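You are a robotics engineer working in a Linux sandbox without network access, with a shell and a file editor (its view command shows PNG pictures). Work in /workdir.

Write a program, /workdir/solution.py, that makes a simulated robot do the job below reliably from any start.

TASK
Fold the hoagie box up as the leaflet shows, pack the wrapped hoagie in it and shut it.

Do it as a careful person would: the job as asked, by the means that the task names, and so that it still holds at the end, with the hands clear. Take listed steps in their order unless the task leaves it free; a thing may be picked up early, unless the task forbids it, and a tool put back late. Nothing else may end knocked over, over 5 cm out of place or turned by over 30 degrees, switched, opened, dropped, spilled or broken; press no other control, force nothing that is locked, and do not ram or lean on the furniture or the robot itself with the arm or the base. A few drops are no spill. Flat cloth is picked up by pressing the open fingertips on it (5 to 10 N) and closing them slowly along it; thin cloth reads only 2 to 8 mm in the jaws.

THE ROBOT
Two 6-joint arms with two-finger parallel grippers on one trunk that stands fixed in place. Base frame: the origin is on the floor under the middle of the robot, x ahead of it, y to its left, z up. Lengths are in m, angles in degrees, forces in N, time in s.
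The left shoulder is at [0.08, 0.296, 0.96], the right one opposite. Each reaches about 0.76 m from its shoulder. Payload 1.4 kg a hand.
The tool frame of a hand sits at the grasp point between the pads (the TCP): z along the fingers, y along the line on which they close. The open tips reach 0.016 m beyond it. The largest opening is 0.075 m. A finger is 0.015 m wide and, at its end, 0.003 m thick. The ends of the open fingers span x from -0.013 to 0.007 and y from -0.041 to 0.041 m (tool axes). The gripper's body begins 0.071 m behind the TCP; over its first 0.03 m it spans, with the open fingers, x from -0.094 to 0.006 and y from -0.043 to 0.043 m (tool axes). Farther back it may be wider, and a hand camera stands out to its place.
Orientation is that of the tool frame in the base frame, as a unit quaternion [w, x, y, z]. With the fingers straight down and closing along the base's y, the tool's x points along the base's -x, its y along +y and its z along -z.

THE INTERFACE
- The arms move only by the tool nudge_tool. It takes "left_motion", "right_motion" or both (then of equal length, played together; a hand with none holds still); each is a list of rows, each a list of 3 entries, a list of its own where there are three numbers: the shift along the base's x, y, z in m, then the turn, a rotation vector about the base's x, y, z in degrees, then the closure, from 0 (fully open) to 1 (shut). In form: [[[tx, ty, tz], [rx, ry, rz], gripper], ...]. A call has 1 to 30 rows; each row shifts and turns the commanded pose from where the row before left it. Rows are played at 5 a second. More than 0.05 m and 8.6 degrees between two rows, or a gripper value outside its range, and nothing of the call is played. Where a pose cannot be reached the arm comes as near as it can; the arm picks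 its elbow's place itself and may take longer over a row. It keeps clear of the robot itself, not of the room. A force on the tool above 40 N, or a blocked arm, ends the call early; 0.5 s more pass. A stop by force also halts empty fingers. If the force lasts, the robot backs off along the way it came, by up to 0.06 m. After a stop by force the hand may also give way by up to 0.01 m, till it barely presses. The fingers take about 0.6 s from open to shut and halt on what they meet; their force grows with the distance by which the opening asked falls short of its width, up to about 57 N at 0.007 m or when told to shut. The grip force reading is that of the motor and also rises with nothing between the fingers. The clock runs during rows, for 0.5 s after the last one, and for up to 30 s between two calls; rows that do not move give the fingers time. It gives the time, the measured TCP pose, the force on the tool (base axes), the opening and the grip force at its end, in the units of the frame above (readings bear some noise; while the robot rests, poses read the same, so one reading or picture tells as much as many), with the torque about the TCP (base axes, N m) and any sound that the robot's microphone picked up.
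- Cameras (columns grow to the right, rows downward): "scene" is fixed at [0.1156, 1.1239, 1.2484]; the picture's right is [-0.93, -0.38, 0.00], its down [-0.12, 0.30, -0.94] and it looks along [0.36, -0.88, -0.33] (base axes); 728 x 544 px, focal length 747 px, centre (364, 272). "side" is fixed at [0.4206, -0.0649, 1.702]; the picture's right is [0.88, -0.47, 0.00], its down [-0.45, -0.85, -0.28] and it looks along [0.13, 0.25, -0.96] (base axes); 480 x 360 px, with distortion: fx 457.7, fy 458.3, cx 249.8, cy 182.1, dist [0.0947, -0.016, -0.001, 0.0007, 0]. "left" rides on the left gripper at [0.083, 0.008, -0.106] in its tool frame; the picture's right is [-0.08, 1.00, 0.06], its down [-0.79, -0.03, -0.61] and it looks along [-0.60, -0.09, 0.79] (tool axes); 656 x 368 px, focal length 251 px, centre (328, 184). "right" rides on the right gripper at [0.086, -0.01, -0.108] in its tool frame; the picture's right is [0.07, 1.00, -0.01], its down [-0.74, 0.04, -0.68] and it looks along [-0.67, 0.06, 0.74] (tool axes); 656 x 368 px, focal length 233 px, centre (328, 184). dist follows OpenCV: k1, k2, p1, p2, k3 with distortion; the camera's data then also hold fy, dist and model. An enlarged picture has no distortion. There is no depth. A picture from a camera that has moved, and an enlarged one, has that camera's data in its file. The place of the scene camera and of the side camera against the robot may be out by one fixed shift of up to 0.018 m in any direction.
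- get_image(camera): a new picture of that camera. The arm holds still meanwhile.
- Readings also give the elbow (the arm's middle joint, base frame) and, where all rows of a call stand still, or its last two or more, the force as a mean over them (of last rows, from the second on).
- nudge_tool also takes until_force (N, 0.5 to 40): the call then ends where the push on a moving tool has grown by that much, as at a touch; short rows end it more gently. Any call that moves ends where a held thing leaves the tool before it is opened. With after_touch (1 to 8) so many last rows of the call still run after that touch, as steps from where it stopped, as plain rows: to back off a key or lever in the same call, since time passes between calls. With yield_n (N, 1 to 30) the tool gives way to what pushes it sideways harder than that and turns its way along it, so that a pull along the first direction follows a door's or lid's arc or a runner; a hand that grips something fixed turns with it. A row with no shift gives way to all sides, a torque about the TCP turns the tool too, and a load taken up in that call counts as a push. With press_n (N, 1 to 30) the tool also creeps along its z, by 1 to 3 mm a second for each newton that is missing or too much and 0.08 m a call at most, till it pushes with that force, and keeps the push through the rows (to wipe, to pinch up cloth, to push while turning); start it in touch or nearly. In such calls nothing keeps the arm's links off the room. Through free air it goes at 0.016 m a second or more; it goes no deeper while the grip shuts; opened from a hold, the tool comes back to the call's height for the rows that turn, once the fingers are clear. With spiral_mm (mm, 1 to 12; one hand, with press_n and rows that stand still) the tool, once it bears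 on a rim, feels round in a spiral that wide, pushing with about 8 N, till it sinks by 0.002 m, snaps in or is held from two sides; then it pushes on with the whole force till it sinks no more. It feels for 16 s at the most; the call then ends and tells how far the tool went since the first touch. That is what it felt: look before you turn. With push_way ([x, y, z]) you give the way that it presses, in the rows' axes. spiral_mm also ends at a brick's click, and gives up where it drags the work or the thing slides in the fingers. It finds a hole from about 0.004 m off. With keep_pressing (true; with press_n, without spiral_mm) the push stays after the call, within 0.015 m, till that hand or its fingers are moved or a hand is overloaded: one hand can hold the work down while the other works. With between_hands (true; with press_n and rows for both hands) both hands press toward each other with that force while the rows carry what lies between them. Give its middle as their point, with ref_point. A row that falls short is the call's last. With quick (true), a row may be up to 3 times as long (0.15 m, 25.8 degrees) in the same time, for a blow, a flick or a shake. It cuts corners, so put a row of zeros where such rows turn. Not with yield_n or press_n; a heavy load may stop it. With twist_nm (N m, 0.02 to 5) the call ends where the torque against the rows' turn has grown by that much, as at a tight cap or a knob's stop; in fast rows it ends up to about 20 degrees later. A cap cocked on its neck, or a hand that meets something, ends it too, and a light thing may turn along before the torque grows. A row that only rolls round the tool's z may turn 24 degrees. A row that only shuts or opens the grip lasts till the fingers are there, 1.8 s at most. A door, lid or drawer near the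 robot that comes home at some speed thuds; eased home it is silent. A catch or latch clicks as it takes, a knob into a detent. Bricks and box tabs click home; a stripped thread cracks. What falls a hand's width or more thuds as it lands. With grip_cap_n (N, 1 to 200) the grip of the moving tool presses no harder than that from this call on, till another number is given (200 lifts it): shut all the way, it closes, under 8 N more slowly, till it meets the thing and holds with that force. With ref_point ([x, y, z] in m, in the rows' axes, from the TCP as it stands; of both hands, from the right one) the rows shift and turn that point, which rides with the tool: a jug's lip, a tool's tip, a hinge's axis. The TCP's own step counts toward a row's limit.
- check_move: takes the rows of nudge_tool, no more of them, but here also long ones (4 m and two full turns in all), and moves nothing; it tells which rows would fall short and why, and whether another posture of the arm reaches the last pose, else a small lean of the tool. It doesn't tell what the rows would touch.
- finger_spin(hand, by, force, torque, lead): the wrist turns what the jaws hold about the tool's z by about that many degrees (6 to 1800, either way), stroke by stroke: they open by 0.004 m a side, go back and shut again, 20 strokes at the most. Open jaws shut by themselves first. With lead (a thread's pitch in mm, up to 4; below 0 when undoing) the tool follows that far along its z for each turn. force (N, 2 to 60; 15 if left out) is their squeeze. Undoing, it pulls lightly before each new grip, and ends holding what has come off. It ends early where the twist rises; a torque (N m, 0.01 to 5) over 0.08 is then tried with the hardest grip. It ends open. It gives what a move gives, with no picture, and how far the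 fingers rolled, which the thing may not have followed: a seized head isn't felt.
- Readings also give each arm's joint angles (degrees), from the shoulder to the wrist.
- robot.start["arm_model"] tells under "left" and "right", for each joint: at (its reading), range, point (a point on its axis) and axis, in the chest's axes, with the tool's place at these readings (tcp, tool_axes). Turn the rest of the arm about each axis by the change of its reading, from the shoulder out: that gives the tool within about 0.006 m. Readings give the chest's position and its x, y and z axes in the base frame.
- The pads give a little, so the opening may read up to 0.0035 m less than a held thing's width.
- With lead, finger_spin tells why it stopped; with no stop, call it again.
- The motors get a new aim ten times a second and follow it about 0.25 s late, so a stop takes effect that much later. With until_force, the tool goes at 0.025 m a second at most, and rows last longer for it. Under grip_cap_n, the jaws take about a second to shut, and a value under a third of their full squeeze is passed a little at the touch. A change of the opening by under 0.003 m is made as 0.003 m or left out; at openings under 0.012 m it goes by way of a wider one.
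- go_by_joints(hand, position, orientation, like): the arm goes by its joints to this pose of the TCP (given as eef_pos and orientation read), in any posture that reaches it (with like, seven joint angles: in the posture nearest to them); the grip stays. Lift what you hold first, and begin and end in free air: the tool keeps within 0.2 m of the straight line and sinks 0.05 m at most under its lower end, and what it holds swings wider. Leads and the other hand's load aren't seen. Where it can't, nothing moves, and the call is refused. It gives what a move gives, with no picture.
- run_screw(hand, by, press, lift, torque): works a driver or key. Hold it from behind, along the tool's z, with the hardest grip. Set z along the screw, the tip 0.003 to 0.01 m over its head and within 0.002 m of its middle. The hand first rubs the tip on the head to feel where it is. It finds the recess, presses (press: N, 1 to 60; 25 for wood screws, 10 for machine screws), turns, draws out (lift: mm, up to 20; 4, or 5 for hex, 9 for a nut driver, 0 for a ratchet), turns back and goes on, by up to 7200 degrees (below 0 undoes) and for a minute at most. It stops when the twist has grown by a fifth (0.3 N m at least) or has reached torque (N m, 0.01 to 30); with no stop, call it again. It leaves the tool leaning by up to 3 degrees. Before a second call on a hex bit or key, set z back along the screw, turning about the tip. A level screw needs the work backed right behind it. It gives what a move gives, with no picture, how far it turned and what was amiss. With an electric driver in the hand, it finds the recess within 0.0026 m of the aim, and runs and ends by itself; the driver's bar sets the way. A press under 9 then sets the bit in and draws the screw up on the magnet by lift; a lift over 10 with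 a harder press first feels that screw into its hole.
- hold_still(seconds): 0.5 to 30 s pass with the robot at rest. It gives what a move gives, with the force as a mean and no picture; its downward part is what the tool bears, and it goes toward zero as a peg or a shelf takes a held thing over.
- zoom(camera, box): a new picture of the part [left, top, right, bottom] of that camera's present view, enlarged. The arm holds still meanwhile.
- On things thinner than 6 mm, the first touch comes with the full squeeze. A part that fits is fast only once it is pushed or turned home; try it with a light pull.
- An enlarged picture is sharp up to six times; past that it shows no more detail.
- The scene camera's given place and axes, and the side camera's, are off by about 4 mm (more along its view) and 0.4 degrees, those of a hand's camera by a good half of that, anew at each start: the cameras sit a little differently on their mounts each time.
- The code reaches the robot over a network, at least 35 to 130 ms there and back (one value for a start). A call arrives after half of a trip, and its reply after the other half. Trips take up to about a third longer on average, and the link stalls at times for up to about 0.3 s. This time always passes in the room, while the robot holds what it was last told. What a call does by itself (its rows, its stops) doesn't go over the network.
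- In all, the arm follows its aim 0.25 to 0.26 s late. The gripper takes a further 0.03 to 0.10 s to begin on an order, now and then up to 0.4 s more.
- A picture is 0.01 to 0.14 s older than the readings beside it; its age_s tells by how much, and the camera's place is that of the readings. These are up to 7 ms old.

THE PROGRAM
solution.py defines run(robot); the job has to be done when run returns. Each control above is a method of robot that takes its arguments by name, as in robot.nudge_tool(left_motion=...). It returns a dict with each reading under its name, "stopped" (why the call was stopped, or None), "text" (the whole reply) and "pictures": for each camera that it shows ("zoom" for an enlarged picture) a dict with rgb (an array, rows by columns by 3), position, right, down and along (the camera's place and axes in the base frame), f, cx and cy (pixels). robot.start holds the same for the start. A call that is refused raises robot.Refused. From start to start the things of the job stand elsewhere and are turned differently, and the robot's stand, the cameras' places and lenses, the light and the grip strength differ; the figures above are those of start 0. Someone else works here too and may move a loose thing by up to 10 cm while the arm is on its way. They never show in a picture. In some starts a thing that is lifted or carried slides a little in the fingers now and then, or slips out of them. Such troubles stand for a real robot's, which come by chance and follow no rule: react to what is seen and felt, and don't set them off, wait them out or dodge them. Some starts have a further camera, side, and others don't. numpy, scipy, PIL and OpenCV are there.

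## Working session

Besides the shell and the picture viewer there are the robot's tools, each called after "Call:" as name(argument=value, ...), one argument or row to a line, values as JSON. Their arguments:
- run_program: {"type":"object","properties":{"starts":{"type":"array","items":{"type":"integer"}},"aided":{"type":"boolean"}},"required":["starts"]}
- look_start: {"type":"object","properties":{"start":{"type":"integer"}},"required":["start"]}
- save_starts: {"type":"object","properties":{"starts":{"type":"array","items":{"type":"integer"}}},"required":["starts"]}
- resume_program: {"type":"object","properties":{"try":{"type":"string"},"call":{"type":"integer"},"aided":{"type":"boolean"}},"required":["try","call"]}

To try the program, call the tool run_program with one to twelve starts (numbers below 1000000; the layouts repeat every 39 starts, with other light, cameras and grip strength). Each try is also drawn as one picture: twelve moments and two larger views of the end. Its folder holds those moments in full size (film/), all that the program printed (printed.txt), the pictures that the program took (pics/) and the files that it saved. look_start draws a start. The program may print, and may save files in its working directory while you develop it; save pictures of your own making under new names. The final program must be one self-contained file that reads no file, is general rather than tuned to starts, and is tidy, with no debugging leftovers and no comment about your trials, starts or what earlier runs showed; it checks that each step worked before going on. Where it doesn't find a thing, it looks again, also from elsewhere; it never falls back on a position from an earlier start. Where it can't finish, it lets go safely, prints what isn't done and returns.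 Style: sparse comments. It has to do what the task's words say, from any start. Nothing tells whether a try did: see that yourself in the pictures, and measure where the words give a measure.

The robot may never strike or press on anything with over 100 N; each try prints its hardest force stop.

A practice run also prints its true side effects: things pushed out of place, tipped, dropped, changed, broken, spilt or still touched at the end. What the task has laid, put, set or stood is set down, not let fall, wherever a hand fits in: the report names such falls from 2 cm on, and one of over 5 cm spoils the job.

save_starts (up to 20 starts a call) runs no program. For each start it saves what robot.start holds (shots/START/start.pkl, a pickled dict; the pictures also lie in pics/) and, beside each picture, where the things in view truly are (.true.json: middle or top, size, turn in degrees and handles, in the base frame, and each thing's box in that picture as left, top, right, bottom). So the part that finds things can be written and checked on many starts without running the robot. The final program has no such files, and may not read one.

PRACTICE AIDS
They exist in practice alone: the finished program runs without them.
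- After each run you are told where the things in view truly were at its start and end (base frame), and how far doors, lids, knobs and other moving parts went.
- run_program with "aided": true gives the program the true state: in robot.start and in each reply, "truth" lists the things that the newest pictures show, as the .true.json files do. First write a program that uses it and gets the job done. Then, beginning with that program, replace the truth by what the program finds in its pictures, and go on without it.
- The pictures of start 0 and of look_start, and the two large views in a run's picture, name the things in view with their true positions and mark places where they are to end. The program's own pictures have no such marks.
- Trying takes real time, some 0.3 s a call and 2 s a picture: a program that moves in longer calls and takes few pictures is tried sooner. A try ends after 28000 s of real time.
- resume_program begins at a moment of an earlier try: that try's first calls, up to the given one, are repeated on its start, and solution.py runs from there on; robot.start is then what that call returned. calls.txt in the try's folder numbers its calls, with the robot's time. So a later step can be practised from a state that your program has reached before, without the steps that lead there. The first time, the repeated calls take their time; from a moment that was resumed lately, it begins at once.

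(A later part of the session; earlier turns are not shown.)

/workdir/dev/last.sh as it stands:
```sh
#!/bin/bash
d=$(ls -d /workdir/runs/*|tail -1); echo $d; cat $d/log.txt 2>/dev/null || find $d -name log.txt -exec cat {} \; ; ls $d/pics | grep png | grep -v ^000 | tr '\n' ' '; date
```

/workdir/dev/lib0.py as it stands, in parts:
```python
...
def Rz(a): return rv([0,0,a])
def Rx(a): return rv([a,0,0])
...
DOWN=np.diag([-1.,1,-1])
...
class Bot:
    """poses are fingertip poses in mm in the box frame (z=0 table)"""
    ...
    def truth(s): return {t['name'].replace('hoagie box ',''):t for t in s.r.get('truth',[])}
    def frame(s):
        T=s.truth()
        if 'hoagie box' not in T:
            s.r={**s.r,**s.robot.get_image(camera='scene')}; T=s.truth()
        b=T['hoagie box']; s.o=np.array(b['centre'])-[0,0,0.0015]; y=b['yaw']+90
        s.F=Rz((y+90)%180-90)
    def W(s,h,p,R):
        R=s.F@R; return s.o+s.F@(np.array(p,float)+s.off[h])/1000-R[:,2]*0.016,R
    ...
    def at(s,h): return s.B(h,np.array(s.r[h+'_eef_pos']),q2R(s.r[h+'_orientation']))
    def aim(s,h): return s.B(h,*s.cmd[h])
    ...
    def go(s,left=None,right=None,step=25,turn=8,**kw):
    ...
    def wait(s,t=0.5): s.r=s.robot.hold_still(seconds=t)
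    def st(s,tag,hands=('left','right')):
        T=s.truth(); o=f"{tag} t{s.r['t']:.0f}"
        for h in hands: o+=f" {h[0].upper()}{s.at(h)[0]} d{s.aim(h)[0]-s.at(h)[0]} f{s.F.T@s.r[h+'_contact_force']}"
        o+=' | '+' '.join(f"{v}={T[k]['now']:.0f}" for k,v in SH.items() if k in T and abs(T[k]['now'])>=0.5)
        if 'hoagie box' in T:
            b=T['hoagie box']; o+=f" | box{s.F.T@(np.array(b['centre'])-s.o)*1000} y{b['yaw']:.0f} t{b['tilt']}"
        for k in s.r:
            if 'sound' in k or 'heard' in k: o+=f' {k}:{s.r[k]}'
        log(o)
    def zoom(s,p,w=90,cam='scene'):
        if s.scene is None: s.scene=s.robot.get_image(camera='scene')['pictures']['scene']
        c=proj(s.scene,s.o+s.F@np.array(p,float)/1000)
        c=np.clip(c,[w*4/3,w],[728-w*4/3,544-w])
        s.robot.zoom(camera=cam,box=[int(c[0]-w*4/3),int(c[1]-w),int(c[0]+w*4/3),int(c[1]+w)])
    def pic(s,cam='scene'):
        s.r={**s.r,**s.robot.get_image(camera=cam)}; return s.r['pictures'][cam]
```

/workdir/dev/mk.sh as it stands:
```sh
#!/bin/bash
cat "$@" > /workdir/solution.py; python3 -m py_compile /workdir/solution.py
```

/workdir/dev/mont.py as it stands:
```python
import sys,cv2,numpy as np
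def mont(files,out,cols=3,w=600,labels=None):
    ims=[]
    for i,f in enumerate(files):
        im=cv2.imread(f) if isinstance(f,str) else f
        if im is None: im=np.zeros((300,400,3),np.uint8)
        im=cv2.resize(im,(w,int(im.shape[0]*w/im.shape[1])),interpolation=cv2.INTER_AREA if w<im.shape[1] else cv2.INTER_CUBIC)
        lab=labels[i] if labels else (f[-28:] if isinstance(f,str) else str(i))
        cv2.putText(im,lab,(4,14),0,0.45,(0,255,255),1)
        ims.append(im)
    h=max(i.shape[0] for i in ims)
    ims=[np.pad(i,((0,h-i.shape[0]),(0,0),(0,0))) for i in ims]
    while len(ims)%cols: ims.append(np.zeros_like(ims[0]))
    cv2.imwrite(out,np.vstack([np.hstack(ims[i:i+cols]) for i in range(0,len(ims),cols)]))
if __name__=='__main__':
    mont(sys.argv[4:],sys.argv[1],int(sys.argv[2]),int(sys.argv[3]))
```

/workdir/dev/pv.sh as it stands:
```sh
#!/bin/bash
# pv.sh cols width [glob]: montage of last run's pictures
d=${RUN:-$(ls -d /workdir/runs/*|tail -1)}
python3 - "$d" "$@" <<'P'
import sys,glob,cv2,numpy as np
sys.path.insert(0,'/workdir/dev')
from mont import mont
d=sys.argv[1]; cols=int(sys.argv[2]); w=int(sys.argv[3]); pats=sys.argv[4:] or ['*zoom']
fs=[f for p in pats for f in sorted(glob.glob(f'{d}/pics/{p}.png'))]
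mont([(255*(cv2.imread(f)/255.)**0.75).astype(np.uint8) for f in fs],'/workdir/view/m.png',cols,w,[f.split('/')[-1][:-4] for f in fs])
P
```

```bash
cd /workdir; dev/last.sh; dev/pv.sh 3 480 '*zoom'
```

```text
/workdir/runs/008_start12
start t0 L[-19.9 109.5 255.3] d[0. 0. 0.] f[ 0.   1.  -0.2] R[ -97.6 -191.7  266.1] d[0. 0. 0.] f[0.3 0.  0.8] |  | box[0.  0.  1.5] y-77 t0
above t4 L[  1.3 244.3  25.1] d[-1.3 -0.6 -1.5] f[1.7 1.7 1.1] R[  0.9 -38.7  13.7] d[-0.9 -1.3 -3.7] f[-0.4 -0.3  0.9] |  | box[0.  0.  1.5] y-77 t0
in t9 L[  3.1 230.3   3.7] d[-3.1 -6.6  0.5] f[0.2 3.9 1.2] |  | box[0.  0.  1.5] y-77 t0
in t10 L[  3.2 230.    4. ] d[ -3.2 -11.3   4.2] f[ 0.4  5.1 -0.3] |  | box[0.  0.  1.5] y-77 t0
up8 t11 L[  3.3 229.8   6.9] d[ -3.3 -12.4   5.3] f[ 0.9  5.4 -2.1] | lo=1 lt=1 li=0 | box[0.  0.  1.5] y-77 t0
up12 t12 L[  2.9 229.6   9.9] d[ -2.9 -12.5   6.3] f[ 0.6  4.5 -0.5] | lo=2 lt=1 li=1 | box[0.  0.  1.5] y-77 t0
up15 t13 L[  3.3 229.3  13.3] d[ -3.3 -12.5   5.9] f[ 0.1  4.2 -1. ] | lo=2 lt=2 li=2 | box[0.  0.  1.5] y-77 t0
up18 t14 L[  2.8 229.   16. ] d[ -2.8 -12.7   6.2] f[ 0.5  4.6 -0.8] | lo=2 lt=3 li=3 | box[0.  0.  1.5] y-77 t0
up21 t14 L[  1.  220.6  22. ] d[-1.  -4.8  3.2] f[ 0.6  0.9 -0.5] | lt=1 li=1 | box[0.  0.  1.5] y-77 t0
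up25 t15 L[  0.  219.6  26.5] d[-0.  -4.7  2.6] f[ 0.3 -0.1 -0.8] | lt=1 li=1 | box[0.  0.  1.5] y-77 t0
up30 t16 L[ -0.5 218.1  31.2] d[ 0.5 -4.4  2.9] f[ 0.1  1.3 -0.9] | lt=1 li=1 | box[0.  0.  1.5] y-77 t0
006_left.png 009_zoom.png 012_zoom.png 014_zoom.png 016_zoom.png 018_zoom.png 020_zoom.png 022_zoom.png 025_zoom.png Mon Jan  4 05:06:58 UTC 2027
```

View /workdir/view/m.png

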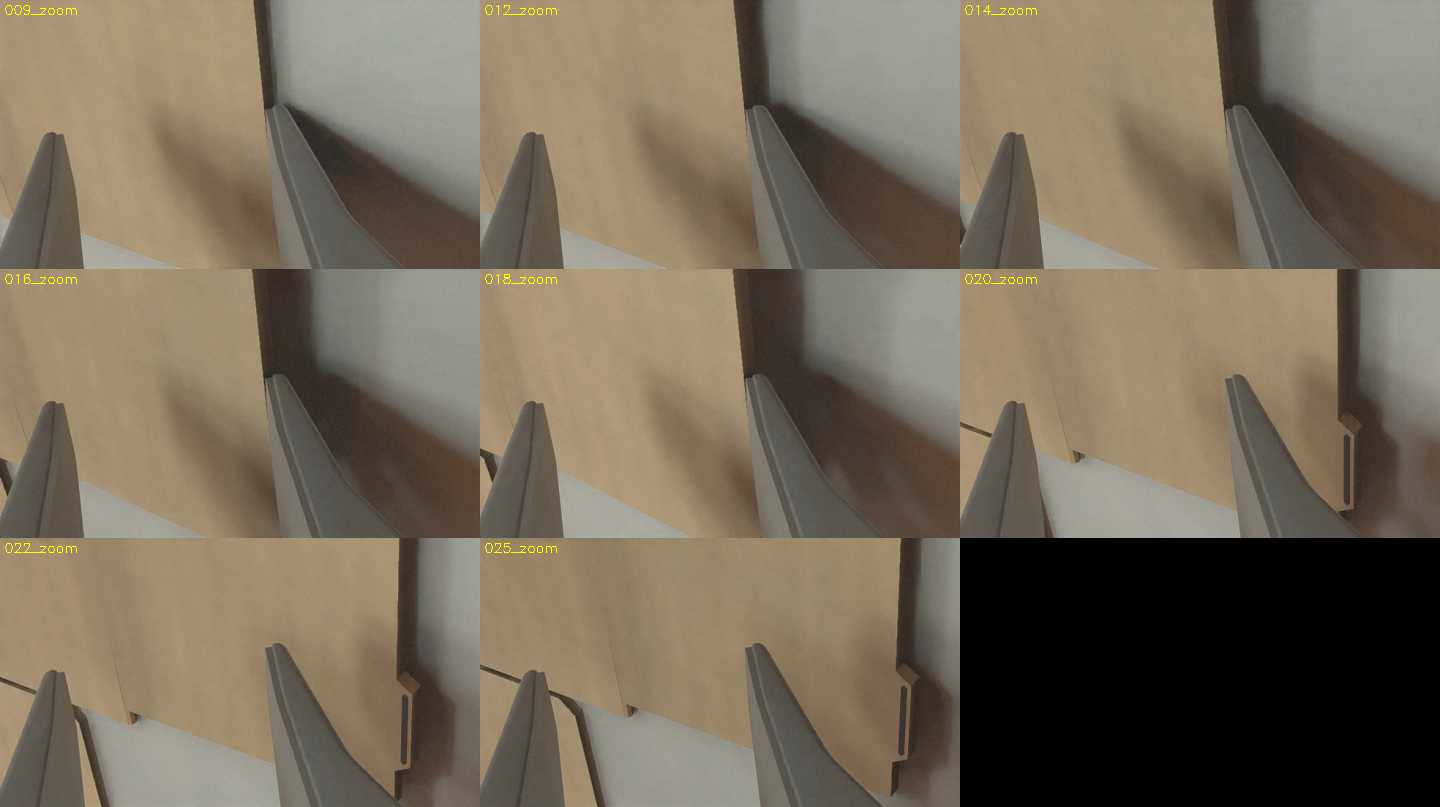

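```bash
cd /workdir; cat > dev/e2.py <<'E'
def fing(p,R,g,side):
    return np.array(p,float)-R[:,1]*side*37.5*(1-g)
def run(robot):
    b=Bot(robot); b.st('start')
    R=Rx(-30)@DOWN; g=0.0
    L=lambda v,z,R=R,g=g:(fing([0,v,z],R,g,1),R,g)
    b.go(left=L(256,100),right=([0,-70,100],DOWN,1))
    b.go(left=L(256,15),right=([0,-70,10],DOWN,1)); b.st('above')
    b.go(right=([0,-70,-28],DOWN,1),step=8)
    b.go(left=L(256,-9),step=5)
    z=b.at('left')[0][2]-(L(0,0)[0][2])+0.5
    b.go(left=L(234,z),step=4); b.st('in',['left'])
    b.go(left=[L(116+np.sqrt(114**2-dz**2),z+dz) for dz in (10,25,40,55)]); b.st('up',['left'])
    b.pic('left')
    b.go(left=L(265,z+50)); b.st('off',['left'])
    b.wait(3); b.st('off',['left'])
    R2=Rx(-10)@DOWN
    M=lambda v,z:([0,v,z],R2,1)
    b.go(left=[M(280,z+50),M(280,z+5)])
    b.go(left=M(200,z+5),step=10);b.st('under',['left'])
    b.pic('left')
    for v,zz in [(180,15),(160,30),(140,40),(125,45),(112,45),(100,45),(85,40)]:
        b.go(left=M(v,z+zz),step=10);b.st('push',['left'])
        b.go(left=M(v+45,z+zz),step=10);b.st('   back',['left'])
    b.wait(10); b.st('wait',['left'])
    b.zoom([0,120,40],80)
E
dev/mk.sh dev/lib0.py dev/e2.py
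```

```text
(no output)
```

Call:
run_program(
  starts=[12],
  aided=true,
)

```text
start 12: the program ran to its end; ended at 54 s after 28 calls; force stops 0; side effects: hoagie box is still touched; picture: runs/009_start12/film.png
truly, at the start (base frame, m): hoagie box middle [0.344, 0.046, 0.736], turned -77.0 degrees; wrapped hoagie middle [0.515, -0.209, 0.757], turned 11.0 degrees; hoagie box inside top [0.348, 0.047, 0.738], turned -77.0 degrees; hoagie box left outer wall middle [0.311, 0.189, 0.736], turned to -0.0 degrees (shut 90.0, open 0.0); hoagie box left front ear middle [0.234, 0.16, 0.736], turned to -0.0 degrees (shut 90.0, open 0.0); hoagie box left wall top middle [0.304, 0.222, 0.736], turned to 0.0 degrees (shut 90.0, open 0.0); hoagie box right front ear middle [0.294, -0.104, 0.736], turned to -0.0 degrees (shut 90.0, open 0.0); hoagie box left inner wall middle [0.296, 0.255, 0.736], turned to 0.0 degrees (shut 90.0, open 0.0); hoagie box left back ear middle [0.393, 0.197, 0.736], turned to 0.0 degrees (shut 90.0, open 0.0); hoagie box right inner wall middle [0.391, -0.162, 0.736], turned to 0.0 degrees (shut 90.0, open 0.0); hoagie box right wall top middle [0.384, -0.129, 0.736], turned to 0.0 degrees (shut 90.0, open 0.0); hoagie box front wall middle [0.263, 0.028, 0.736], turned to -0.0 degrees (shut 90.0, open 0.0); hoagie box right outer wall middle [0.376, -0.096, 0.736], turned to 0.0 degrees (shut 90.0, open 0.0); hoagie box back wall middle [0.425, 0.065, 0.736], turned to -0.0 degrees (shut 90.0, open 0.0); hoagie box left lid wing middle [0.476, 0.207, 0.736], turned to 0.0 degrees (shut 90.0, open 0.0); hoagie box right back ear middle [0.454, -0.067, 0.736], turned to 0.0 degrees (shut 90.0, open 0.0)
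truly, at the end (base frame, m): hoagie box middle [0.344, 0.046, 0.736], turned -77.0 degrees; wrapped hoagie middle [0.515, -0.209, 0.757], turned 11.0 degrees; hoagie box inside top [0.348, 0.047, 0.738], turned -77.0 degrees; hoagie box left outer wall middle [0.311, 0.189, 0.736], turned to 0.1 degrees (shut 90.0, open 0.0); hoagie box right outer wall middle [0.377, -0.096, 0.736], turned to 0.0 degrees (shut 90.0, open 0.0); hoagie box left wall top middle [0.304, 0.222, 0.736], turned to 0.6 degrees (shut 90.0, open 0.0); hoagie box right back ear middle [0.454, -0.067, 0.736], turned to 0.0 degrees (shut 90.0, open 0.0); hoagie box left front ear middle [0.234, 0.16, 0.736], turned to 0.0 degrees (shut 90.0, open 0.0); hoagie box left inner wall middle [0.296, 0.255, 0.737], turned to 0.7 degrees (shut 90.0, open 0.0); hoagie box left back ear middle [0.393, 0.197, 0.736], turned to 0.0 degrees (shut 90.0, open 0.0); hoagie box right wall top middle [0.384, -0.129, 0.736], turned to -0.0 degrees (shut 90.0, open 0.0); hoagie box right front ear middle [0.295, -0.104, 0.736], turned to 0.0 degrees (shut 90.0, open 0.0); hoagie box back wall middle [0.425, 0.065, 0.736], turned to 0.0 degrees (shut 90.0, open 0.0); hoagie box front wall middle [0.263, 0.028, 0.736], turned to 0.0 degrees (shut 90.0, open 0.0); hoagie box right inner wall middle [0.391, -0.162, 0.736], turned to -0.0 degrees (shut 90.0, open 0.0); hoagie box right lid wing middle [0.533, -0.041, 0.736], turned to 0.0 degrees (shut 90.0, open 0.0)
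truly, parts that move: hoagie box left outer wall turns from 90 (shut) to 0 (open) degrees: -0 at the start, -0 to 0.1 on the way, 0.1 at the end; hoagie box left front ear turns from 90 (shut) to 0 (open) degrees: -0 at the start, -0 to -0 on the way, 0 at the end; hoagie box left wall top turns from 90 (shut) to 0 (open) degrees: 0 at the start, 0 to 0.6 on the way, 0.6 at the end; hoagie box right front ear turns from 90 (shut) to 0 (open) degrees: -0 at the start, -0 to -0 on the way, 0 at the end; hoagie box left inner wall turns from 90 (shut) to 0 (open) degrees: 0 at the start, 0 to 0.7 on the way, 0.7 at the end; hoagie box left back ear turns from 90 (shut) to 0 (open) degrees: 0 at the start, 0 to 0 on the way, 0 at the end; hoagie box right inner wall turns from 90 (shut) to 0 (open) degrees: 0 at the start, 0 to 0 on the way, -0 at the end; hoagie box right wall top turns from 90 (shut) to 0 (open) degrees: 0 at the start, 0 to 0 on the way, -0 at the end
```

```bash
cd /workdir; dev/last.sh; dev/pv.sh 3 480 '0[1-9]*'
```

```text
/workdir/runs/009_start12
start t0 L[-19.9 109.5 255.3] d[0. 0. 0.] f[ 0.   1.  -0.2] R[ -97.6 -191.7  266.1] d[0. 0. 0.] f[0.3 0.  0.8] |  | box[0.  0.  1.5] y-77 t0
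above t4 L[  1.2 224.1  35.6] d[-1.2 -0.6 -1.9] f[1.  0.9 0.5] R[  2.1 -69.   13.2] d[-2.1 -1.  -3.2] f[1.3 0.9 0.9] |  | box[0.  0.  1.5] y-77 t0
in t9 L[  2.1 211.4  14.8] d[-2.1 -9.8  1.2] f[1.  3.8 4.2] |  | box[0.  0.  1.5] y-77 t0
up t10 L[ -1.  189.2  66.8] d[ 1.  -5.9  4.1] f[ 0.7  0.4 -1.1] | lt=1 li=1 | box[0.  0.  1.5] y-77 t0
off t11 L[ -0.9 232.4  65.7] d[0.9 0.1 0.2] f[ 0.2 -0.  -0.1] | lt=1 li=1 | box[0.  0.  1.5] y-77 t0
off t15 L[ -0.7 232.4  65.8] d[0.7 0.1 0.1] f[-1.2 -0.6  0.9] | lt=1 li=1 | box[0.  0.  1.5] y-77 t0
under t19 L[ -2.  200.3   2.9] d[ 2.  -0.3 -0.7] f[-0.2  0.5  1. ] | lt=1 li=1 | box[0.  0.  1.5] y-77 t0
push t20 L[ -2.6 180.9  10.1] d[ 2.6 -0.9  2. ] f[ 0.3  1.2 -0.5] | lt=1 li=1 | box[0.  0.  1.5] y-77 t0
   back t22 L[  0.2 225.1  11.6] d[-0.2 -0.1  0.6] f[-1.8 -0.5  1. ] | lt=1 li=1 | box[0.  0.  1.5] y-77 t0
push t24 L[ -1.9 161.3  26. ] d[ 1.9 -1.3  1.2] f[-0.6  0.6 -1.4] | lt=1 li=1 | box[0.  0.  1.5] y-77 t0
   back t25 L[  0.6 205.3  25.8] d[-0.6 -0.3  1.4] f[ 1.  -0.2 -0.3] | lt=1 li=1 | box[0.  0.  1.5] y-77 t0
push t27 L[  0.8 141.9  37.1] d[-0.8 -1.9  0.1] f[-3.6  0.3  0.3] | lt=1 li=1 | box[0.  0.  1.5] y-77 t0
   back t29 L[  0.7 186.   35.6] d[-0.7 -1.   1.6] f[ 1.3 -0.5 -0.3] | lt=1 li=1 | box[0.  0.  1.5] y-77 t0
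push t31 L[ -0.6 126.2  42. ] d[ 0.6 -1.2  0.2] f[-0.5  0.7 -0.7] | lt=1 li=1 | box[0.  0.  1.5] y-77 t0
   back t32 L[  0.7 171.1  40.1] d[-0.7 -1.1  2.1] f[ 0.9 -0.4 -0.5] | lt=1 li=1 | box[0.  0.  1.5] y-77 t0
push t34 L[ -0.4 113.2  42.4] d[ 0.4 -1.2 -0.2] f[-1.1  0.2  0.6] | lt=1 li=1 | box[0.  0.  1.5] y-77 t0
   back t36 L[  0.3 158.7  40.9] d[-0.3 -1.7  1.3] f[ 0.6 -1.2  0. ] | lt=1 li=1 | box[0.  0.  1.5] y-77 t0
push t38 L[  0.2 101.7  42.5] d[-0.2 -1.7 -0.3] f[-1.   0.6  0. ] | lt=1 li=1 | box[0.  0.  1.5] y-77 t0
   back t39 L[  0.  147.   40.5] d[-0.  -2.   1.7] f[ 1.3 -2.7 -0.3] | lt=1 li=1 | box[0.  0.  1.5] y-77 t0
push t41 L[-0.4 86.6 37.5] d[ 0.4 -1.6 -0.3] f[-3.3  1.6  0.4] | lt=1 li=1 | box[0.  0.  1.5] y-77 t0
   back t43 L[ -0.7 131.2  35.2] d[ 0.7 -1.2  2. ] f[ 0.1 -1.6 -0.9] | lt=1 li=1 | box[0.  0.  1.5] y-77 t0
wait t54 L[ -0.9 131.1  35.2] d[ 0.9 -1.1  2. ] f[ 0.5 -0.7 -0.4] | lt=1 li=1 | box[0.  0.  1.5] y-77 t0
008_left.png 015_left.png 037_zoom.png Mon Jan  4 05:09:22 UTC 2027
```

View /workdir/view/m.png

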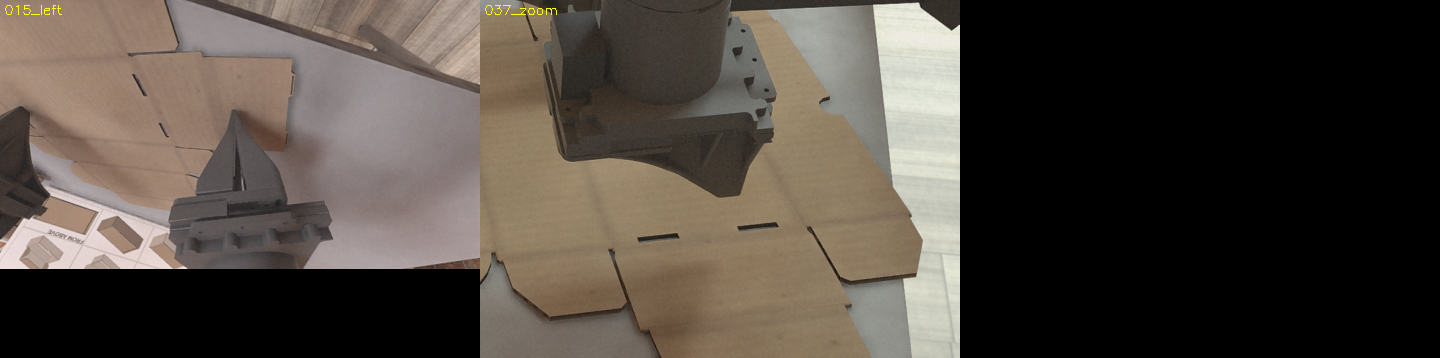

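```bash
cd /workdir; cat > dev/e2.py <<'E'
def fing(p,R,g,side):
    return np.array(p,float)-R[:,1]*side*37.5*(1-g)
def run(robot):
    b=Bot(robot); b.st('start')
    R=Rx(-30)@DOWN; g=0.0
    L=lambda v,z,R=R,g=g:(fing([0,v,z],R,g,1),R,g)
    b.go(left=L(256,100),right=([0,-70,100],DOWN,1))
    b.go(left=L(256,15),right=([0,-70,10],DOWN,1)); b.st('above')
    b.go(right=([0,-70,-35],DOWN,1),step=8)
    b.go(left=L(256,-9),step=5)
    z=b.at('left')[0][2]-(L(0,0)[0][2])+0.5
    b.go(left=[L(234,z),L(228,z+5)],step=4); b.st('in',['left'])
    b.go(left=[L(116+np.sqrt(112**2-dz**2),z+dz) for dz in (10,20,30,42,55,70)]); b.st('up',['left'])
    b.pic('left')
    b.go(left=L(265,z+60)); b.st('off',['left'])
    b.wait(3); b.st('off',['left'])
    if b.truth()['left inner wall']['centre'][2]<b.o[2]+0.006: return
    R2=Rx(-10)@DOWN
    M=lambda v,z:([0,v,z],R2,1)
    b.go(left=[M(280,z+50),M(280,z+5)])
    b.go(left=M(200,z+5),step=10);b.st('under',['left'])
    b.pic('left')
    for v,zz in [(180,15),(160,30),(140,40),(125,45),(112,45),(100,45),(85,40)]:
        b.go(left=M(v,z+zz),step=10);b.st('push',['left'])
        b.go(left=M(v+45,z+zz),step=10);b.st('   back',['left'])
    b.wait(10); b.st('wait',['left'])
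    b.zoom([0,120,40],80)
E
dev/mk.sh dev/lib0.py dev/e2.py
```

```text
(no output)
```

Call:
run_program(
  starts=[12],
  aided=true,
)

```text
start 12: the program ran to its end; ended at 16 s after 9 calls; force stops 0; side effects: hoagie box is still touched; picture: runs/010_start12/film.png
truly, at the start (base frame, m): hoagie box middle [0.344, 0.046, 0.736], turned -77.0 degrees; wrapped hoagie middle [0.515, -0.209, 0.757], turned 11.0 degrees; hoagie box inside top [0.348, 0.047, 0.738], turned -77.0 degrees; hoagie box left outer wall middle [0.311, 0.189, 0.736], turned to -0.0 degrees (shut 90.0, open 0.0); hoagie box left front ear middle [0.234, 0.16, 0.736], turned to -0.0 degrees (shut 90.0, open 0.0); hoagie box left wall top middle [0.304, 0.222, 0.736], turned to 0.0 degrees (shut 90.0, open 0.0); hoagie box right front ear middle [0.294, -0.104, 0.736], turned to -0.0 degrees (shut 90.0, open 0.0); hoagie box left inner wall middle [0.296, 0.255, 0.736], turned to 0.0 degrees (shut 90.0, open 0.0); hoagie box left back ear middle [0.393, 0.197, 0.736], turned to 0.0 degrees (shut 90.0, open 0.0); hoagie box right inner wall middle [0.391, -0.162, 0.736], turned to 0.0 degrees (shut 90.0, open 0.0); hoagie box right wall top middle [0.384, -0.129, 0.736], turned to 0.0 degrees (shut 90.0, open 0.0); hoagie box front wall middle [0.263, 0.028, 0.736], turned to -0.0 degrees (shut 90.0, open 0.0); hoagie box right outer wall middle [0.376, -0.096, 0.736], turned to 0.0 degrees (shut 90.0, open 0.0); hoagie box back wall middle [0.425, 0.065, 0.736], turned to -0.0 degrees (shut 90.0, open 0.0); hoagie box left lid wing middle [0.476, 0.207, 0.736], turned to 0.0 degrees (shut 90.0, open 0.0); hoagie box right back ear middle [0.454, -0.067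, 0.736], turned to 0.0 degrees (shut 90.0, open 0.0)
truly, at the end (base frame, m): hoagie box middle [0.344, 0.046, 0.736], turned -77.0 degrees; wrapped hoagie middle [0.515, -0.209, 0.757], turned 11.0 degrees; hoagie box inside top [0.348, 0.047, 0.738], turned -77.0 degrees; hoagie box right outer wall middle [0.376, -0.096, 0.736], turned to 0.0 degrees (shut 90.0, open 0.0); hoagie box right back ear middle [0.454, -0.067, 0.736], turned to 0.0 degrees (shut 90.0, open 0.0); hoagie box left inner wall middle [0.296, 0.255, 0.738], turned to 0.6 degrees (shut 90.0, open 0.0); hoagie box right wall top middle [0.384, -0.129, 0.736], turned to -0.0 degrees (shut 90.0, open 0.0); hoagie box right front ear middle [0.294, -0.104, 0.736], turned to 0.0 degrees (shut 90.0, open 0.0); hoagie box left wall top middle [0.304, 0.222, 0.737], turned to 0.4 degrees (shut 90.0, open 0.0); hoagie box back wall middle [0.425, 0.065, 0.736], turned to 0.0 degrees (shut 90.0, open 0.0); hoagie box front wall middle [0.263, 0.028, 0.736], turned to 0.0 degrees (shut 90.0, open 0.0); hoagie box right inner wall middle [0.391, -0.162, 0.736], turned to -0.0 degrees (shut 90.0, open 0.0); hoagie box left outer wall middle [0.311, 0.189, 0.736], turned to 0.4 degrees (shut 90.0, open 0.0); hoagie box left back ear middle [0.393, 0.197, 0.736], turned to -0.0 degrees (shut 90.0, open 0.0); hoagie box left front ear middle [0.234, 0.16, 0.736], turned to -0.0 degrees (shut 90.0, open 0.0); hoagie box right lid wing middle [0.533, -0.041, 0.736], turned to 0.0 degrees (shut 90.0, open 0.0)
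truly, parts that move: hoagie box left outer wall turns from 90 (shut) to 0 (open) degrees: -0 at the start, -0 to 0.4 on the way, 0.4 at the end; hoagie box left front ear turns from 90 (shut) to 0 (open) degrees: -0 at the start, -0 to -0 on the way, -0 at the end; hoagie box left wall top turns from 90 (shut) to 0 (open) degrees: 0 at the start, 0 to 0.4 on the way, 0.4 at the end; hoagie box right front ear turns from 90 (shut) to 0 (open) degrees: -0 at the start, -0 to -0 on the way, 0 at the end; hoagie box left inner wall turns from 90 (shut) to 0 (open) degrees: 0 at the start, 0 to 0.6 on the way, 0.6 at the end; hoagie box left back ear turns from 90 (shut) to 0 (open) degrees: 0 at the start, 0 to 0 on the way, -0 at the end; hoagie box right inner wall turns from 90 (shut) to 0 (open) degrees: 0 at the start, 0 to 0 on the way, -0 at the end; hoagie box right wall top turns from 90 (shut) to 0 (open) degrees: 0 at the start, 0 to 0 on the way, -0 at the end
```

```bash
cd /workdir; dev/last.sh; dev/pv.sh 3 480 '0[1-9]*' '00[1-9]*'
```

```text
/workdir/runs/010_start12
start t0 L[-19.9 109.5 255.3] d[0. 0. 0.] f[ 0.   1.  -0.2] R[ -97.6 -191.7  266.1] d[0. 0. 0.] f[0.3 0.  0.8] |  | box[0.  0.  1.5] y-77 t0
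above t4 L[  1.2 224.1  35.6] d[-1.2 -0.6 -1.9] f[1.  0.9 0.5] R[  2.1 -69.   13.2] d[-2.1 -1.  -3.2] f[1.3 0.9 0.9] |  | box[0.  0.  1.5] y-77 t0
in t10 L[  3.7 210.5  14.3] d[ -3.7 -15.    6.5] f[1.6 6.  0.6] |  | box[0.  0.  1.5] y-77 t0
up t11 L[ -0.5 176.7  81.2] d[ 0.5 -5.7  4.6] f[ 1.6  0.3 -1.8] | li=1 | box[0.  0.  1.5] y-77 t0
off t13 L[ -1.  233.7  75.4] d[ 1.  -1.2  0.4] f[-0.9  0.   0.6] | li=1 | box[0.  0.  1.5] y-77 t0
off t16 L[ -1.1 233.6  75.6] d[ 1.1 -1.1  0.2] f[-1.   0.3  0.8] | li=1 | box[0.  0.  1.5] y-77 t0
009_left.png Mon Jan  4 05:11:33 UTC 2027
```

View /workdir/view/m.png

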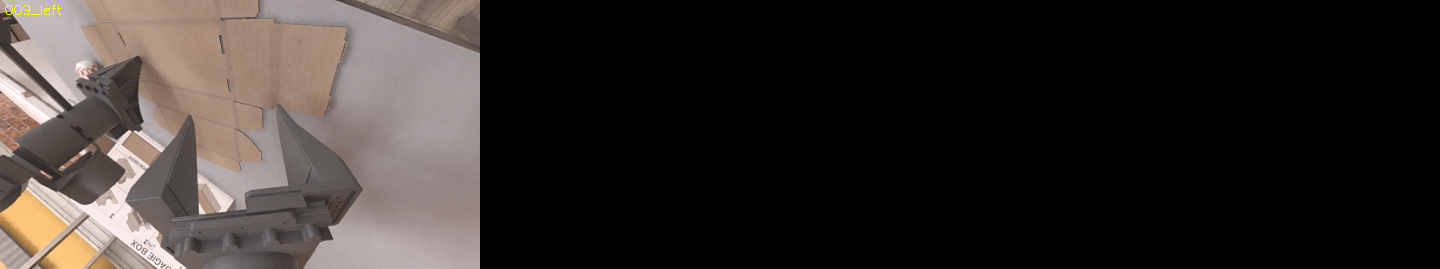

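```bash
cd /workdir; cat > dev/e3.py <<'E'
def run(robot):
    b=Bot(robot); b.st('start')
    RL=Rz(-90)@DOWN
    b.go(left=([-150,100,120],RL,1),right=([10,-85,100],DOWN,1))
    b.go(right=([10,-85,10],DOWN,1))
    b.go(right=([10,-85,-25],DOWN,1),step=8); b.st('press',['right'])
    b.go(right=([-40,-85,-25],DOWN,1),step=8); b.st('drag',['right'])
    b.pic('side'); p,R=b.aim('right'); w=b.W('right',p,R); b.frame(); b.st('frame')
    b.go(left=[([-135,90,60],RL,1),([-135,90,-12],RL,1)]); b.st('down',['left'])
    b.pic('left')
    b.go(left=([-110,90,-12],RL,1),step=6); b.st('in',['left'])
E
dev/mk.sh dev/lib0.py dev/e3.py
```

```text
(no output)
```

Call:
run_program(
  starts=[12],
  aided=true,
)

```text
start 12: the program ran to its end; ended at 11 s after 8 calls; force stops 0; side effects: hoagie box is still touched; picture: runs/011_start12/film.png
truly, at the start (base frame, m): hoagie box middle [0.344, 0.046, 0.736], turned -77.0 degrees; wrapped hoagie middle [0.515, -0.209, 0.757], turned 11.0 degrees; hoagie box inside top [0.348, 0.047, 0.738], turned -77.0 degrees; hoagie box left outer wall middle [0.311, 0.189, 0.736], turned to -0.0 degrees (shut 90.0, open 0.0); hoagie box left front ear middle [0.234, 0.16, 0.736], turned to -0.0 degrees (shut 90.0, open 0.0); hoagie box left wall top middle [0.304, 0.222, 0.736], turned to 0.0 degrees (shut 90.0, open 0.0); hoagie box right front ear middle [0.294, -0.104, 0.736], turned to -0.0 degrees (shut 90.0, open 0.0); hoagie box left inner wall middle [0.296, 0.255, 0.736], turned to 0.0 degrees (shut 90.0, open 0.0); hoagie box left back ear middle [0.393, 0.197, 0.736], turned to 0.0 degrees (shut 90.0, open 0.0); hoagie box right inner wall middle [0.391, -0.162, 0.736], turned to 0.0 degrees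 (shut 90.0, open 0.0); hoagie box right wall top middle [0.384, -0.129, 0.736], turned to 0.0 degrees (shut 90.0, open 0.0); hoagie box front wall middle [0.263, 0.028, 0.736], turned to -0.0 degrees (shut 90.0, open 0.0); hoagie box right outer wall middle [0.376, -0.096, 0.736], turned to 0.0 degrees (shut 90.0, open 0.0); hoagie box back wall middle [0.425, 0.065, 0.736], turned to -0.0 degrees (shut 90.0, open 0.0); hoagie box left lid wing middle [0.476, 0.207, 0.736], turned to 0.0 degrees (shut 90.0, open 0.0); hoagie box right back ear middle [0.454, -0.067, 0.736], turned to 0.0 degrees (shut 90.0, open 0.0)
truly, at the end (base frame, m): hoagie box middle [0.343, 0.047, 0.736], turned -77.0 degrees; wrapped hoagie middle [0.515, -0.209, 0.757], turned 11.0 degrees; hoagie box inside top [0.347, 0.048, 0.738], turned -77.0 degrees; hoagie box right outer wall middle [0.376, -0.096, 0.736], turned to 0.0 degrees (shut 90.0, open 0.0); hoagie box left front ear middle [0.234, 0.161, 0.736], turned to 0.0 degrees (shut 90.0, open 0.0); hoagie box right back ear middle [0.453, -0.067, 0.736], turned to 0.0 degrees (shut 90.0, open 0.0); hoagie box right wall top middle [0.383, -0.129, 0.736], turned to -0.0 degrees (shut 90.0, open 0.0); hoagie box right front ear middle [0.294, -0.103, 0.736], turned to 0.0 degrees (shut 90.0, open 0.0); hoagie box front wall middle [0.263, 0.028, 0.736], turned to 0.0 degrees (shut 90.0, open 0.0); hoagie box right inner wall middle [0.391, -0.162, 0.736], turned to -0.0 degrees (shut 90.0, open 0.0); hoagie box back wall middle [0.425, 0.065, 0.736], turned to -0.0 degrees (shut 90.0, open 0.0); hoagie box left outer wall middle [0.311, 0.19, 0.736], turned to -0.0 degrees (shut 90.0, open 0.0); hoagie box right lid wing middle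 [0.532, -0.041, 0.736], turned to 0.0 degrees (shut 90.0, open 0.0); hoagie box left wall top middle [0.303, 0.223, 0.736], turned to 0.0 degrees (shut 90.0, open 0.0); hoagie box left inner wall middle [0.296, 0.255, 0.736], turned to -0.0 degrees (shut 90.0, open 0.0); hoagie box lid middle [0.504, 0.083, 0.736], turned to 0.0 degrees (shut 90.0, open 0.0)
truly, parts that move: hoagie box left outer wall turns from 90 (shut) to 0 (open) degrees: -0 at the start, -0 to -0 on the way, -0 at the end; hoagie box left front ear turns from 90 (shut) to 0 (open) degrees: -0 at the start, -0 to -0 on the way, 0 at the end; hoagie box left wall top turns from 90 (shut) to 0 (open) degrees: 0 at the start, 0 to 0 on the way, 0 at the end; hoagie box right front ear turns from 90 (shut) to 0 (open) degrees: -0 at the start, -0 to -0 on the way, 0 at the end; hoagie box left inner wall turns from 90 (shut) to 0 (open) degrees: 0 at the start, 0 to 0 on the way, -0 at the end; hoagie box left back ear turns from 90 (shut) to 0 (open) degrees: 0 at the start, 0 to 0 on the way, 0 at the end; hoagie box right inner wall turns from 90 (shut) to 0 (open) degrees: 0 at the start, 0 to 0 on the way, -0 at the end; hoagie box right wall top turns from 90 (shut) to 0 (open) degrees: 0 at the start, 0 to 0 on the way, -0 at the end
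```

```bash
cd /workdir; dev/last.sh; dev/pv.sh 2 600 '0[1-9]*' '00[1-9]*'
```

```text
/workdir/runs/011_start12
start t0 L[-19.9 109.5 255.3] d[0. 0. 0.] f[ 0.   1.  -0.2] R[ -97.6 -191.7  266.1] d[0. 0. 0.] f[0.3 0.  0.8] |  | box[0.  0.  1.5] y-77 t0
press t6 R[ 12.4 -83.3   2.3] d[ -2.4  -1.7 -27.3] f[-2.1 -2.2 11.9] |  | box[0.  0.  1.5] y-77 t0
drag t8 R[  8.8 -80.1   4.8] d[-48.8  -4.9 -29.8] f[ 6.3 -1.2 12.3] |  | box[-0.7  1.2  1.5] y-77 t0
frame t8 L[-144.3   98.4  127. ] d[-4.9  0.4 -7. ] f[-0.4 -0.8  0.2] R[  9.6 -81.3   4.8] d[-48.8  -4.9 -29.8] f[ 6.3 -1.2 12.3] |  | box[0.  0.  1.5] y-77 t0
down t9 L[-131.5   89.    47.4] d[ -3.5   1.  -59.4] f[1.1 1.2 1.7] |  | box[0.  0.  1.5] y-77 t0
in t11 L[-106.2   90.8   45.7] d[ -3.8  -0.8 -57.7] f[-1.   1.6  0.7] |  | box[0.  0.  1.5] y-77 t0
006_side.png 008_left.png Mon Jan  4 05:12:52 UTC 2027
```

View /workdir/view/m.png

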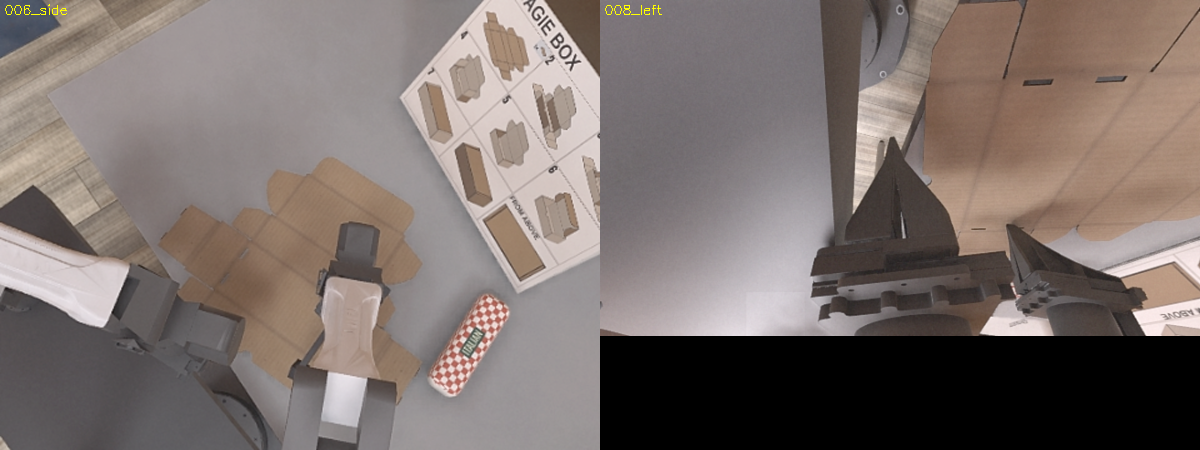

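```bash
cd /workdir; pip list 2>/dev/null | tail -n +3 | tr -s ' ' | tr '\n' ';'; sed -i "s/{T\[k\]\['now'\]:.0f}/{T[k]['now']:.1f}/; s/>=0.5)/>=0.25)/" dev/lib0.py; cat > dev/e2.py <<'E'
def fing(p,R,g,side):
    return np.array(p,float)-R[:,1]*side*37.5*(1-g)
def run(robot):
    b=Bot(robot); b.st('start')
    b.go(left=([0,240,100],DOWN,0),right=([0,-70,100],DOWN,1))
    b.go(right=([0,-70,10],DOWN,1))
    b.go(right=([0,-70,-30],DOWN,1),step=8)
    for lean,H in ((8,12),(15,15),(20,25),(30,35),(30,50),(30,70)):
        R=Rx(-lean)@DOWN; g=0.0
        L=lambda v,z,R=R,g=g:(fing([0,v,z],R,g,1),R,g)
        b.go(left=L(256,10))
        b.go(left=L(256,-8),step=5)
        z=b.at('left')[0][2]-(L(0,0)[0][2])+0.5
        b.go(left=[L(240,z),L(234,z+2)],step=4); b.st('in %d'%lean,['left'])
        b.go(left=[L(116+np.sqrt(118**2-dz**2),z+2+dz) for dz in np.linspace(0,H,5)[1:]]); b.st('   up',['left'])
        b.go(left=L(258,z+H)); b.st('   off',[])
    b.pic('left')
E
dev/mk.sh dev/lib0.py dev/e2.py
```

```text
(no output)
```

Call:
run_program(
  starts=[12],
  aided=true,
)

```text
start 12: the program ran to its end; ended at 47 s after 34 calls; force stops 0; side effects: hoagie box is still touched; picture: runs/012_start12/film.png
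truly, at the start (base frame, m): hoagie box middle [0.344, 0.046, 0.736], turned -77.0 degrees; wrapped hoagie middle [0.515, -0.209, 0.757], turned 11.0 degrees; hoagie box inside top [0.348, 0.047, 0.738], turned -77.0 degrees; hoagie box left outer wall middle [0.311, 0.189, 0.736], turned to -0.0 degrees (shut 90.0, open 0.0); hoagie box left front ear middle [0.234, 0.16, 0.736], turned to -0.0 degrees (shut 90.0, open 0.0); hoagie box left wall top middle [0.304, 0.222, 0.736], turned to 0.0 degrees (shut 90.0, open 0.0); hoagie box right front ear middle [0.294, -0.104, 0.736], turned to -0.0 degrees (shut 90.0, open 0.0); hoagie box left inner wall middle [0.296, 0.255, 0.736], turned to 0.0 degrees (shut 90.0, open 0.0); hoagie box left back ear middle [0.393, 0.197, 0.736], turned to 0.0 degrees (shut 90.0, open 0.0); hoagie box right inner wall middle [0.391, -0.162, 0.736], turned to 0.0 degrees (shut 90.0, open 0.0); hoagie box right wall top middle [0.384, -0.129, 0.736], turned to 0.0 degrees (shut 90.0, open 0.0); hoagie box front wall middle [0.263, 0.028, 0.736], turned to -0.0 degrees (shut 90.0, open 0.0); hoagie box right outer wall middle [0.376, -0.096, 0.736], turned to 0.0 degrees (shut 90.0, open 0.0); hoagie box back wall middle [0.425, 0.065, 0.736], turned to -0.0 degrees (shut 90.0, open 0.0); hoagie box left lid wing middle [0.476, 0.207, 0.736], turned to 0.0 degrees (shut 90.0, open 0.0); hoagie box right back ear middle [0.454, -0.067, 0.736], turned to 0.0 degrees (shut 90.0, open 0.0)
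truly, at the end (base frame, m): hoagie box middle [0.344, 0.047, 0.736], turned -77.0 degrees; wrapped hoagie middle [0.515, -0.209, 0.757], turned 11.0 degrees; hoagie box inside top [0.348, 0.047, 0.738], turned -77.0 degrees; hoagie box right outer wall middle [0.376, -0.096, 0.736], turned to 0.0 degrees (shut 90.0, open 0.0); hoagie box right back ear middle [0.454, -0.067, 0.736], turned to 0.0 degrees (shut 90.0, open 0.0); hoagie box right wall top middle [0.384, -0.129, 0.736], turned to -0.0 degrees (shut 90.0, open 0.0); hoagie box right front ear middle [0.294, -0.104, 0.736], turned to 0.0 degrees (shut 90.0, open 0.0); hoagie box left inner wall middle [0.296, 0.255, 0.738], turned to 1.0 degrees (shut 90.0, open 0.0); hoagie box back wall middle [0.425, 0.065, 0.736], turned to 0.0 degrees (shut 90.0, open 0.0); hoagie box left wall top middle [0.304, 0.222, 0.736], turned to 0.9 degrees (shut 90.0, open 0.0); hoagie box front wall middle [0.263, 0.028, 0.736], turned to 0.0 degrees (shut 90.0, open 0.0); hoagie box right inner wall middle [0.391, -0.162, 0.736], turned to -0.0 degrees (shut 90.0, open 0.0); hoagie box left outer wall middle [0.311, 0.189, 0.736], turned to 0.1 degrees (shut 90.0, open 0.0); hoagie box left back ear middle [0.393, 0.197, 0.736], turned to 0.0 degrees (shut 90.0, open 0.0); hoagie box right lid wing middle [0.533, -0.04, 0.736], turned to 0.0 degrees (shut 90.0, open 0.0); hoagie box left front ear middle [0.234, 0.16, 0.736], turned to -0.0 degrees (shut 90.0, open 0.0)
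truly, parts that move: hoagie box left outer wall turns from 90 (shut) to 0 (open) degrees: -0 at the start, -0 to 7.1 on the way, 0.1 at the end; hoagie box left front ear turns from 90 (shut) to 0 (open) degrees: -0 at the start, -0 to -0 on the way, -0 at the end; hoagie box left wall top turns from 90 (shut) to 0 (open) degrees: 0 at the start, 0 to 4.7 on the way, 0.9 at the end; hoagie box right front ear turns from 90 (shut) to 0 (open) degrees: -0 at the start, -0 to -0 on the way, 0 at the end; hoagie box left inner wall turns from 90 (shut) to 0 (open) degrees: 0 at the start, 0 to 4.2 on the way, 1 at the end; hoagie box left back ear turns from 90 (shut) to 0 (open) degrees: 0 at the start, 0 to 0 on the way, 0 at the end; hoagie box right inner wall turns from 90 (shut) to 0 (open) degrees: 0 at the start, 0 to 0 on the way, -0 at the end; hoagie box right wall top turns from 90 (shut) to 0 (open) degrees: 0 at the start, 0 to 0 on the way, -0 at the end
```

```bash
cd /workdir; dev/last.sh
```

```text
/workdir/runs/012_start12
start t0 L[-19.9 109.5 255.3] d[0. 0. 0.] f[ 0.   1.  -0.2] R[ -97.6 -191.7  266.1] d[0. 0. 0.] f[0.3 0.  0.8] |  | box[0.  0.  1.5] y-77 t0
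in 8 t11 L[ -0.7 208.5   6.1] d[  0.7 -11.7   1.7] f[-0.7  2.5 -0.7] |  | box[0.  0.  1.5] y-77 t0
   up t12 L[ -0.1 201.2  17.7] d[ 0.1 -4.9  2. ] f[ 0.4  0.8 -0.9] | lo=0.6 | box[0.  0.  1.5] y-77 t0
   off t13 | lo=0.6 | box[0.  0.  1.5] y-77 t0
in 15 t17 L[ -1.7 209.    8.4] d[  1.7 -11.2   2.5] f[-0.8  3.8  0.7] | lo=0.6 | box[0.2 1.  1.5] y-77 t0
   up t18 L[ -1.5 208.4  22.5] d[  1.5 -11.6   3.4] f[-0.2  3.5 -1. ] | lo=4.4 lt=2.8 li=2.4 | box[0.2 1.  1.5] y-77 t0
   off t19 | lt=0.9 li=1.0 | box[0.2 1.  1.5] y-77 t0
in 20 t24 L[ -1.  209.8  10.7] d[  1.  -11.    2.6] f[ 0.4  3.7 -0.1] | lt=0.8 li=0.8 | box[0.2 1.  1.5] y-77 t0
   up t25 L[ -0.6 207.3  34.1] d[  0.6 -11.3   4.2] f[ 2.   2.3 -1.2] | lo=7.1 lt=4.7 li=4.2 | box[0.2 1.  1.5] y-77 t0
   off t26 | lt=0.3 li=0.6 | box[0.2 1.  1.5] y-77 t0
in 30 t31 L[  2.2 211.4  14.9] d[-2.2 -9.9  2.8] f[0.  3.6 0.7] | li=0.3 | box[0.2 1.  1.5] y-77 t0
   up t32 L[ -0.6 202.1  49.3] d[ 0.6 -5.9  3.4] f[0.9 0.6 0. ] | lt=0.3 li=0.5 | box[0.2 1.  1.5] y-77 t0
   off t33 | lt=0.3 li=0.5 | box[0.2 1.  1.5] y-77 t0
in 30 t37 L[  0.7 211.6  15. ] d[ -0.7 -10.    2.8] f[ 0.3  3.4 -1.1] | lt=0.3 li=0.4 | box[0.2 1.  1.5] y-77 t0
   up t39 L[ -0.4 195.8  63.5] d[ 0.4 -5.4  4.2] f[ 0.1  0.5 -0.3] | li=0.3 | box[0.2 1.  1.5] y-77 t0
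   off t40 | li=0.3 | box[0.2 1.  1.5] y-77 t0
in 30 t44 L[  2.2 211.5  14.9] d[ -2.2 -10.    3.1] f[0.7 2.6 0.3] |  | box[0.2 1.  1.5] y-77 t0
   up t46 L[  0.2 184.2  83.7] d[-0.2 -5.6  4.2] f[ 0.1  0.9 -0.6] | lt=0.9 li=1.0 | box[0.2 1.  1.5] y-77 t0
   off t47 | lt=0.9 li=1.0 | box[0.2 1.  1.5] y-77 t0
041_left.png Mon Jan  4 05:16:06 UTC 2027
```

```bash
cd /workdir; cat > dev/e2.py <<'E'
def fing(p,R,g,side):
    return np.array(p,float)-R[:,1]*side*37.5*(1-g)
def run(robot):
    b=Bot(robot); b.st('start')
    b.go(left=([0,240,100],DOWN,0),right=([0,-80,100],DOWN,1))
    b.go(right=([0,-80,10],DOWN,1))
    b.go(right=([0,-80,-30],DOWN,1),step=8)
    for lean,H in ((17,45),(17,70),(15,70)):
        R=Rx(-lean)@DOWN; g=0.0
        L=lambda v,z,R=R,g=g:(fing([0,v,z],R,g,1),R,g)
        b.go(left=L(256,10))
        b.go(left=L(256,-8),step=5)
        z=b.at('left')[0][2]-(L(0,0)[0][2])+0.5
        b.go(left=[L(240,z),L(233,z+2)],step=4); b.st('in %d'%lean,['left'])
        b.go(left=[L(116+np.sqrt(116**2-dz**2),z+2+dz) for dz in np.linspace(0,H,6)[1:]]); b.st('   up',['left'])
        b.go(left=L(258,z+H)); b.st('   off',[])
        if b.truth()['left inner wall']['centre'][2]>b.o[2]+0.009: break
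    else: return
    R2=Rx(-30)@DOWN
    M=lambda v,z:([0,v,z],R2,1)
    b.go(left=[M(280,z+50),M(280,z+5)])
    b.go(left=M(225,z+5),step=10);b.st('under',['left'])
    R2=Rx(-10)@DOWN
    for v,zz in [(200,25),(180,30),(160,35),(140,40),(125,45),(112,45),(100,45),(85,40)]:
        b.go(left=M(v,z+zz),step=10);b.st('push',['left'])
        b.go(left=M(v+45,z+zz),step=10);b.st('   back',[])
    b.wait(10); b.st('wait',['left'])
    b.zoom([0,120,40],80)
E
dev/mk.sh dev/lib0.py dev/e2.py
```

```text
(no output)
```

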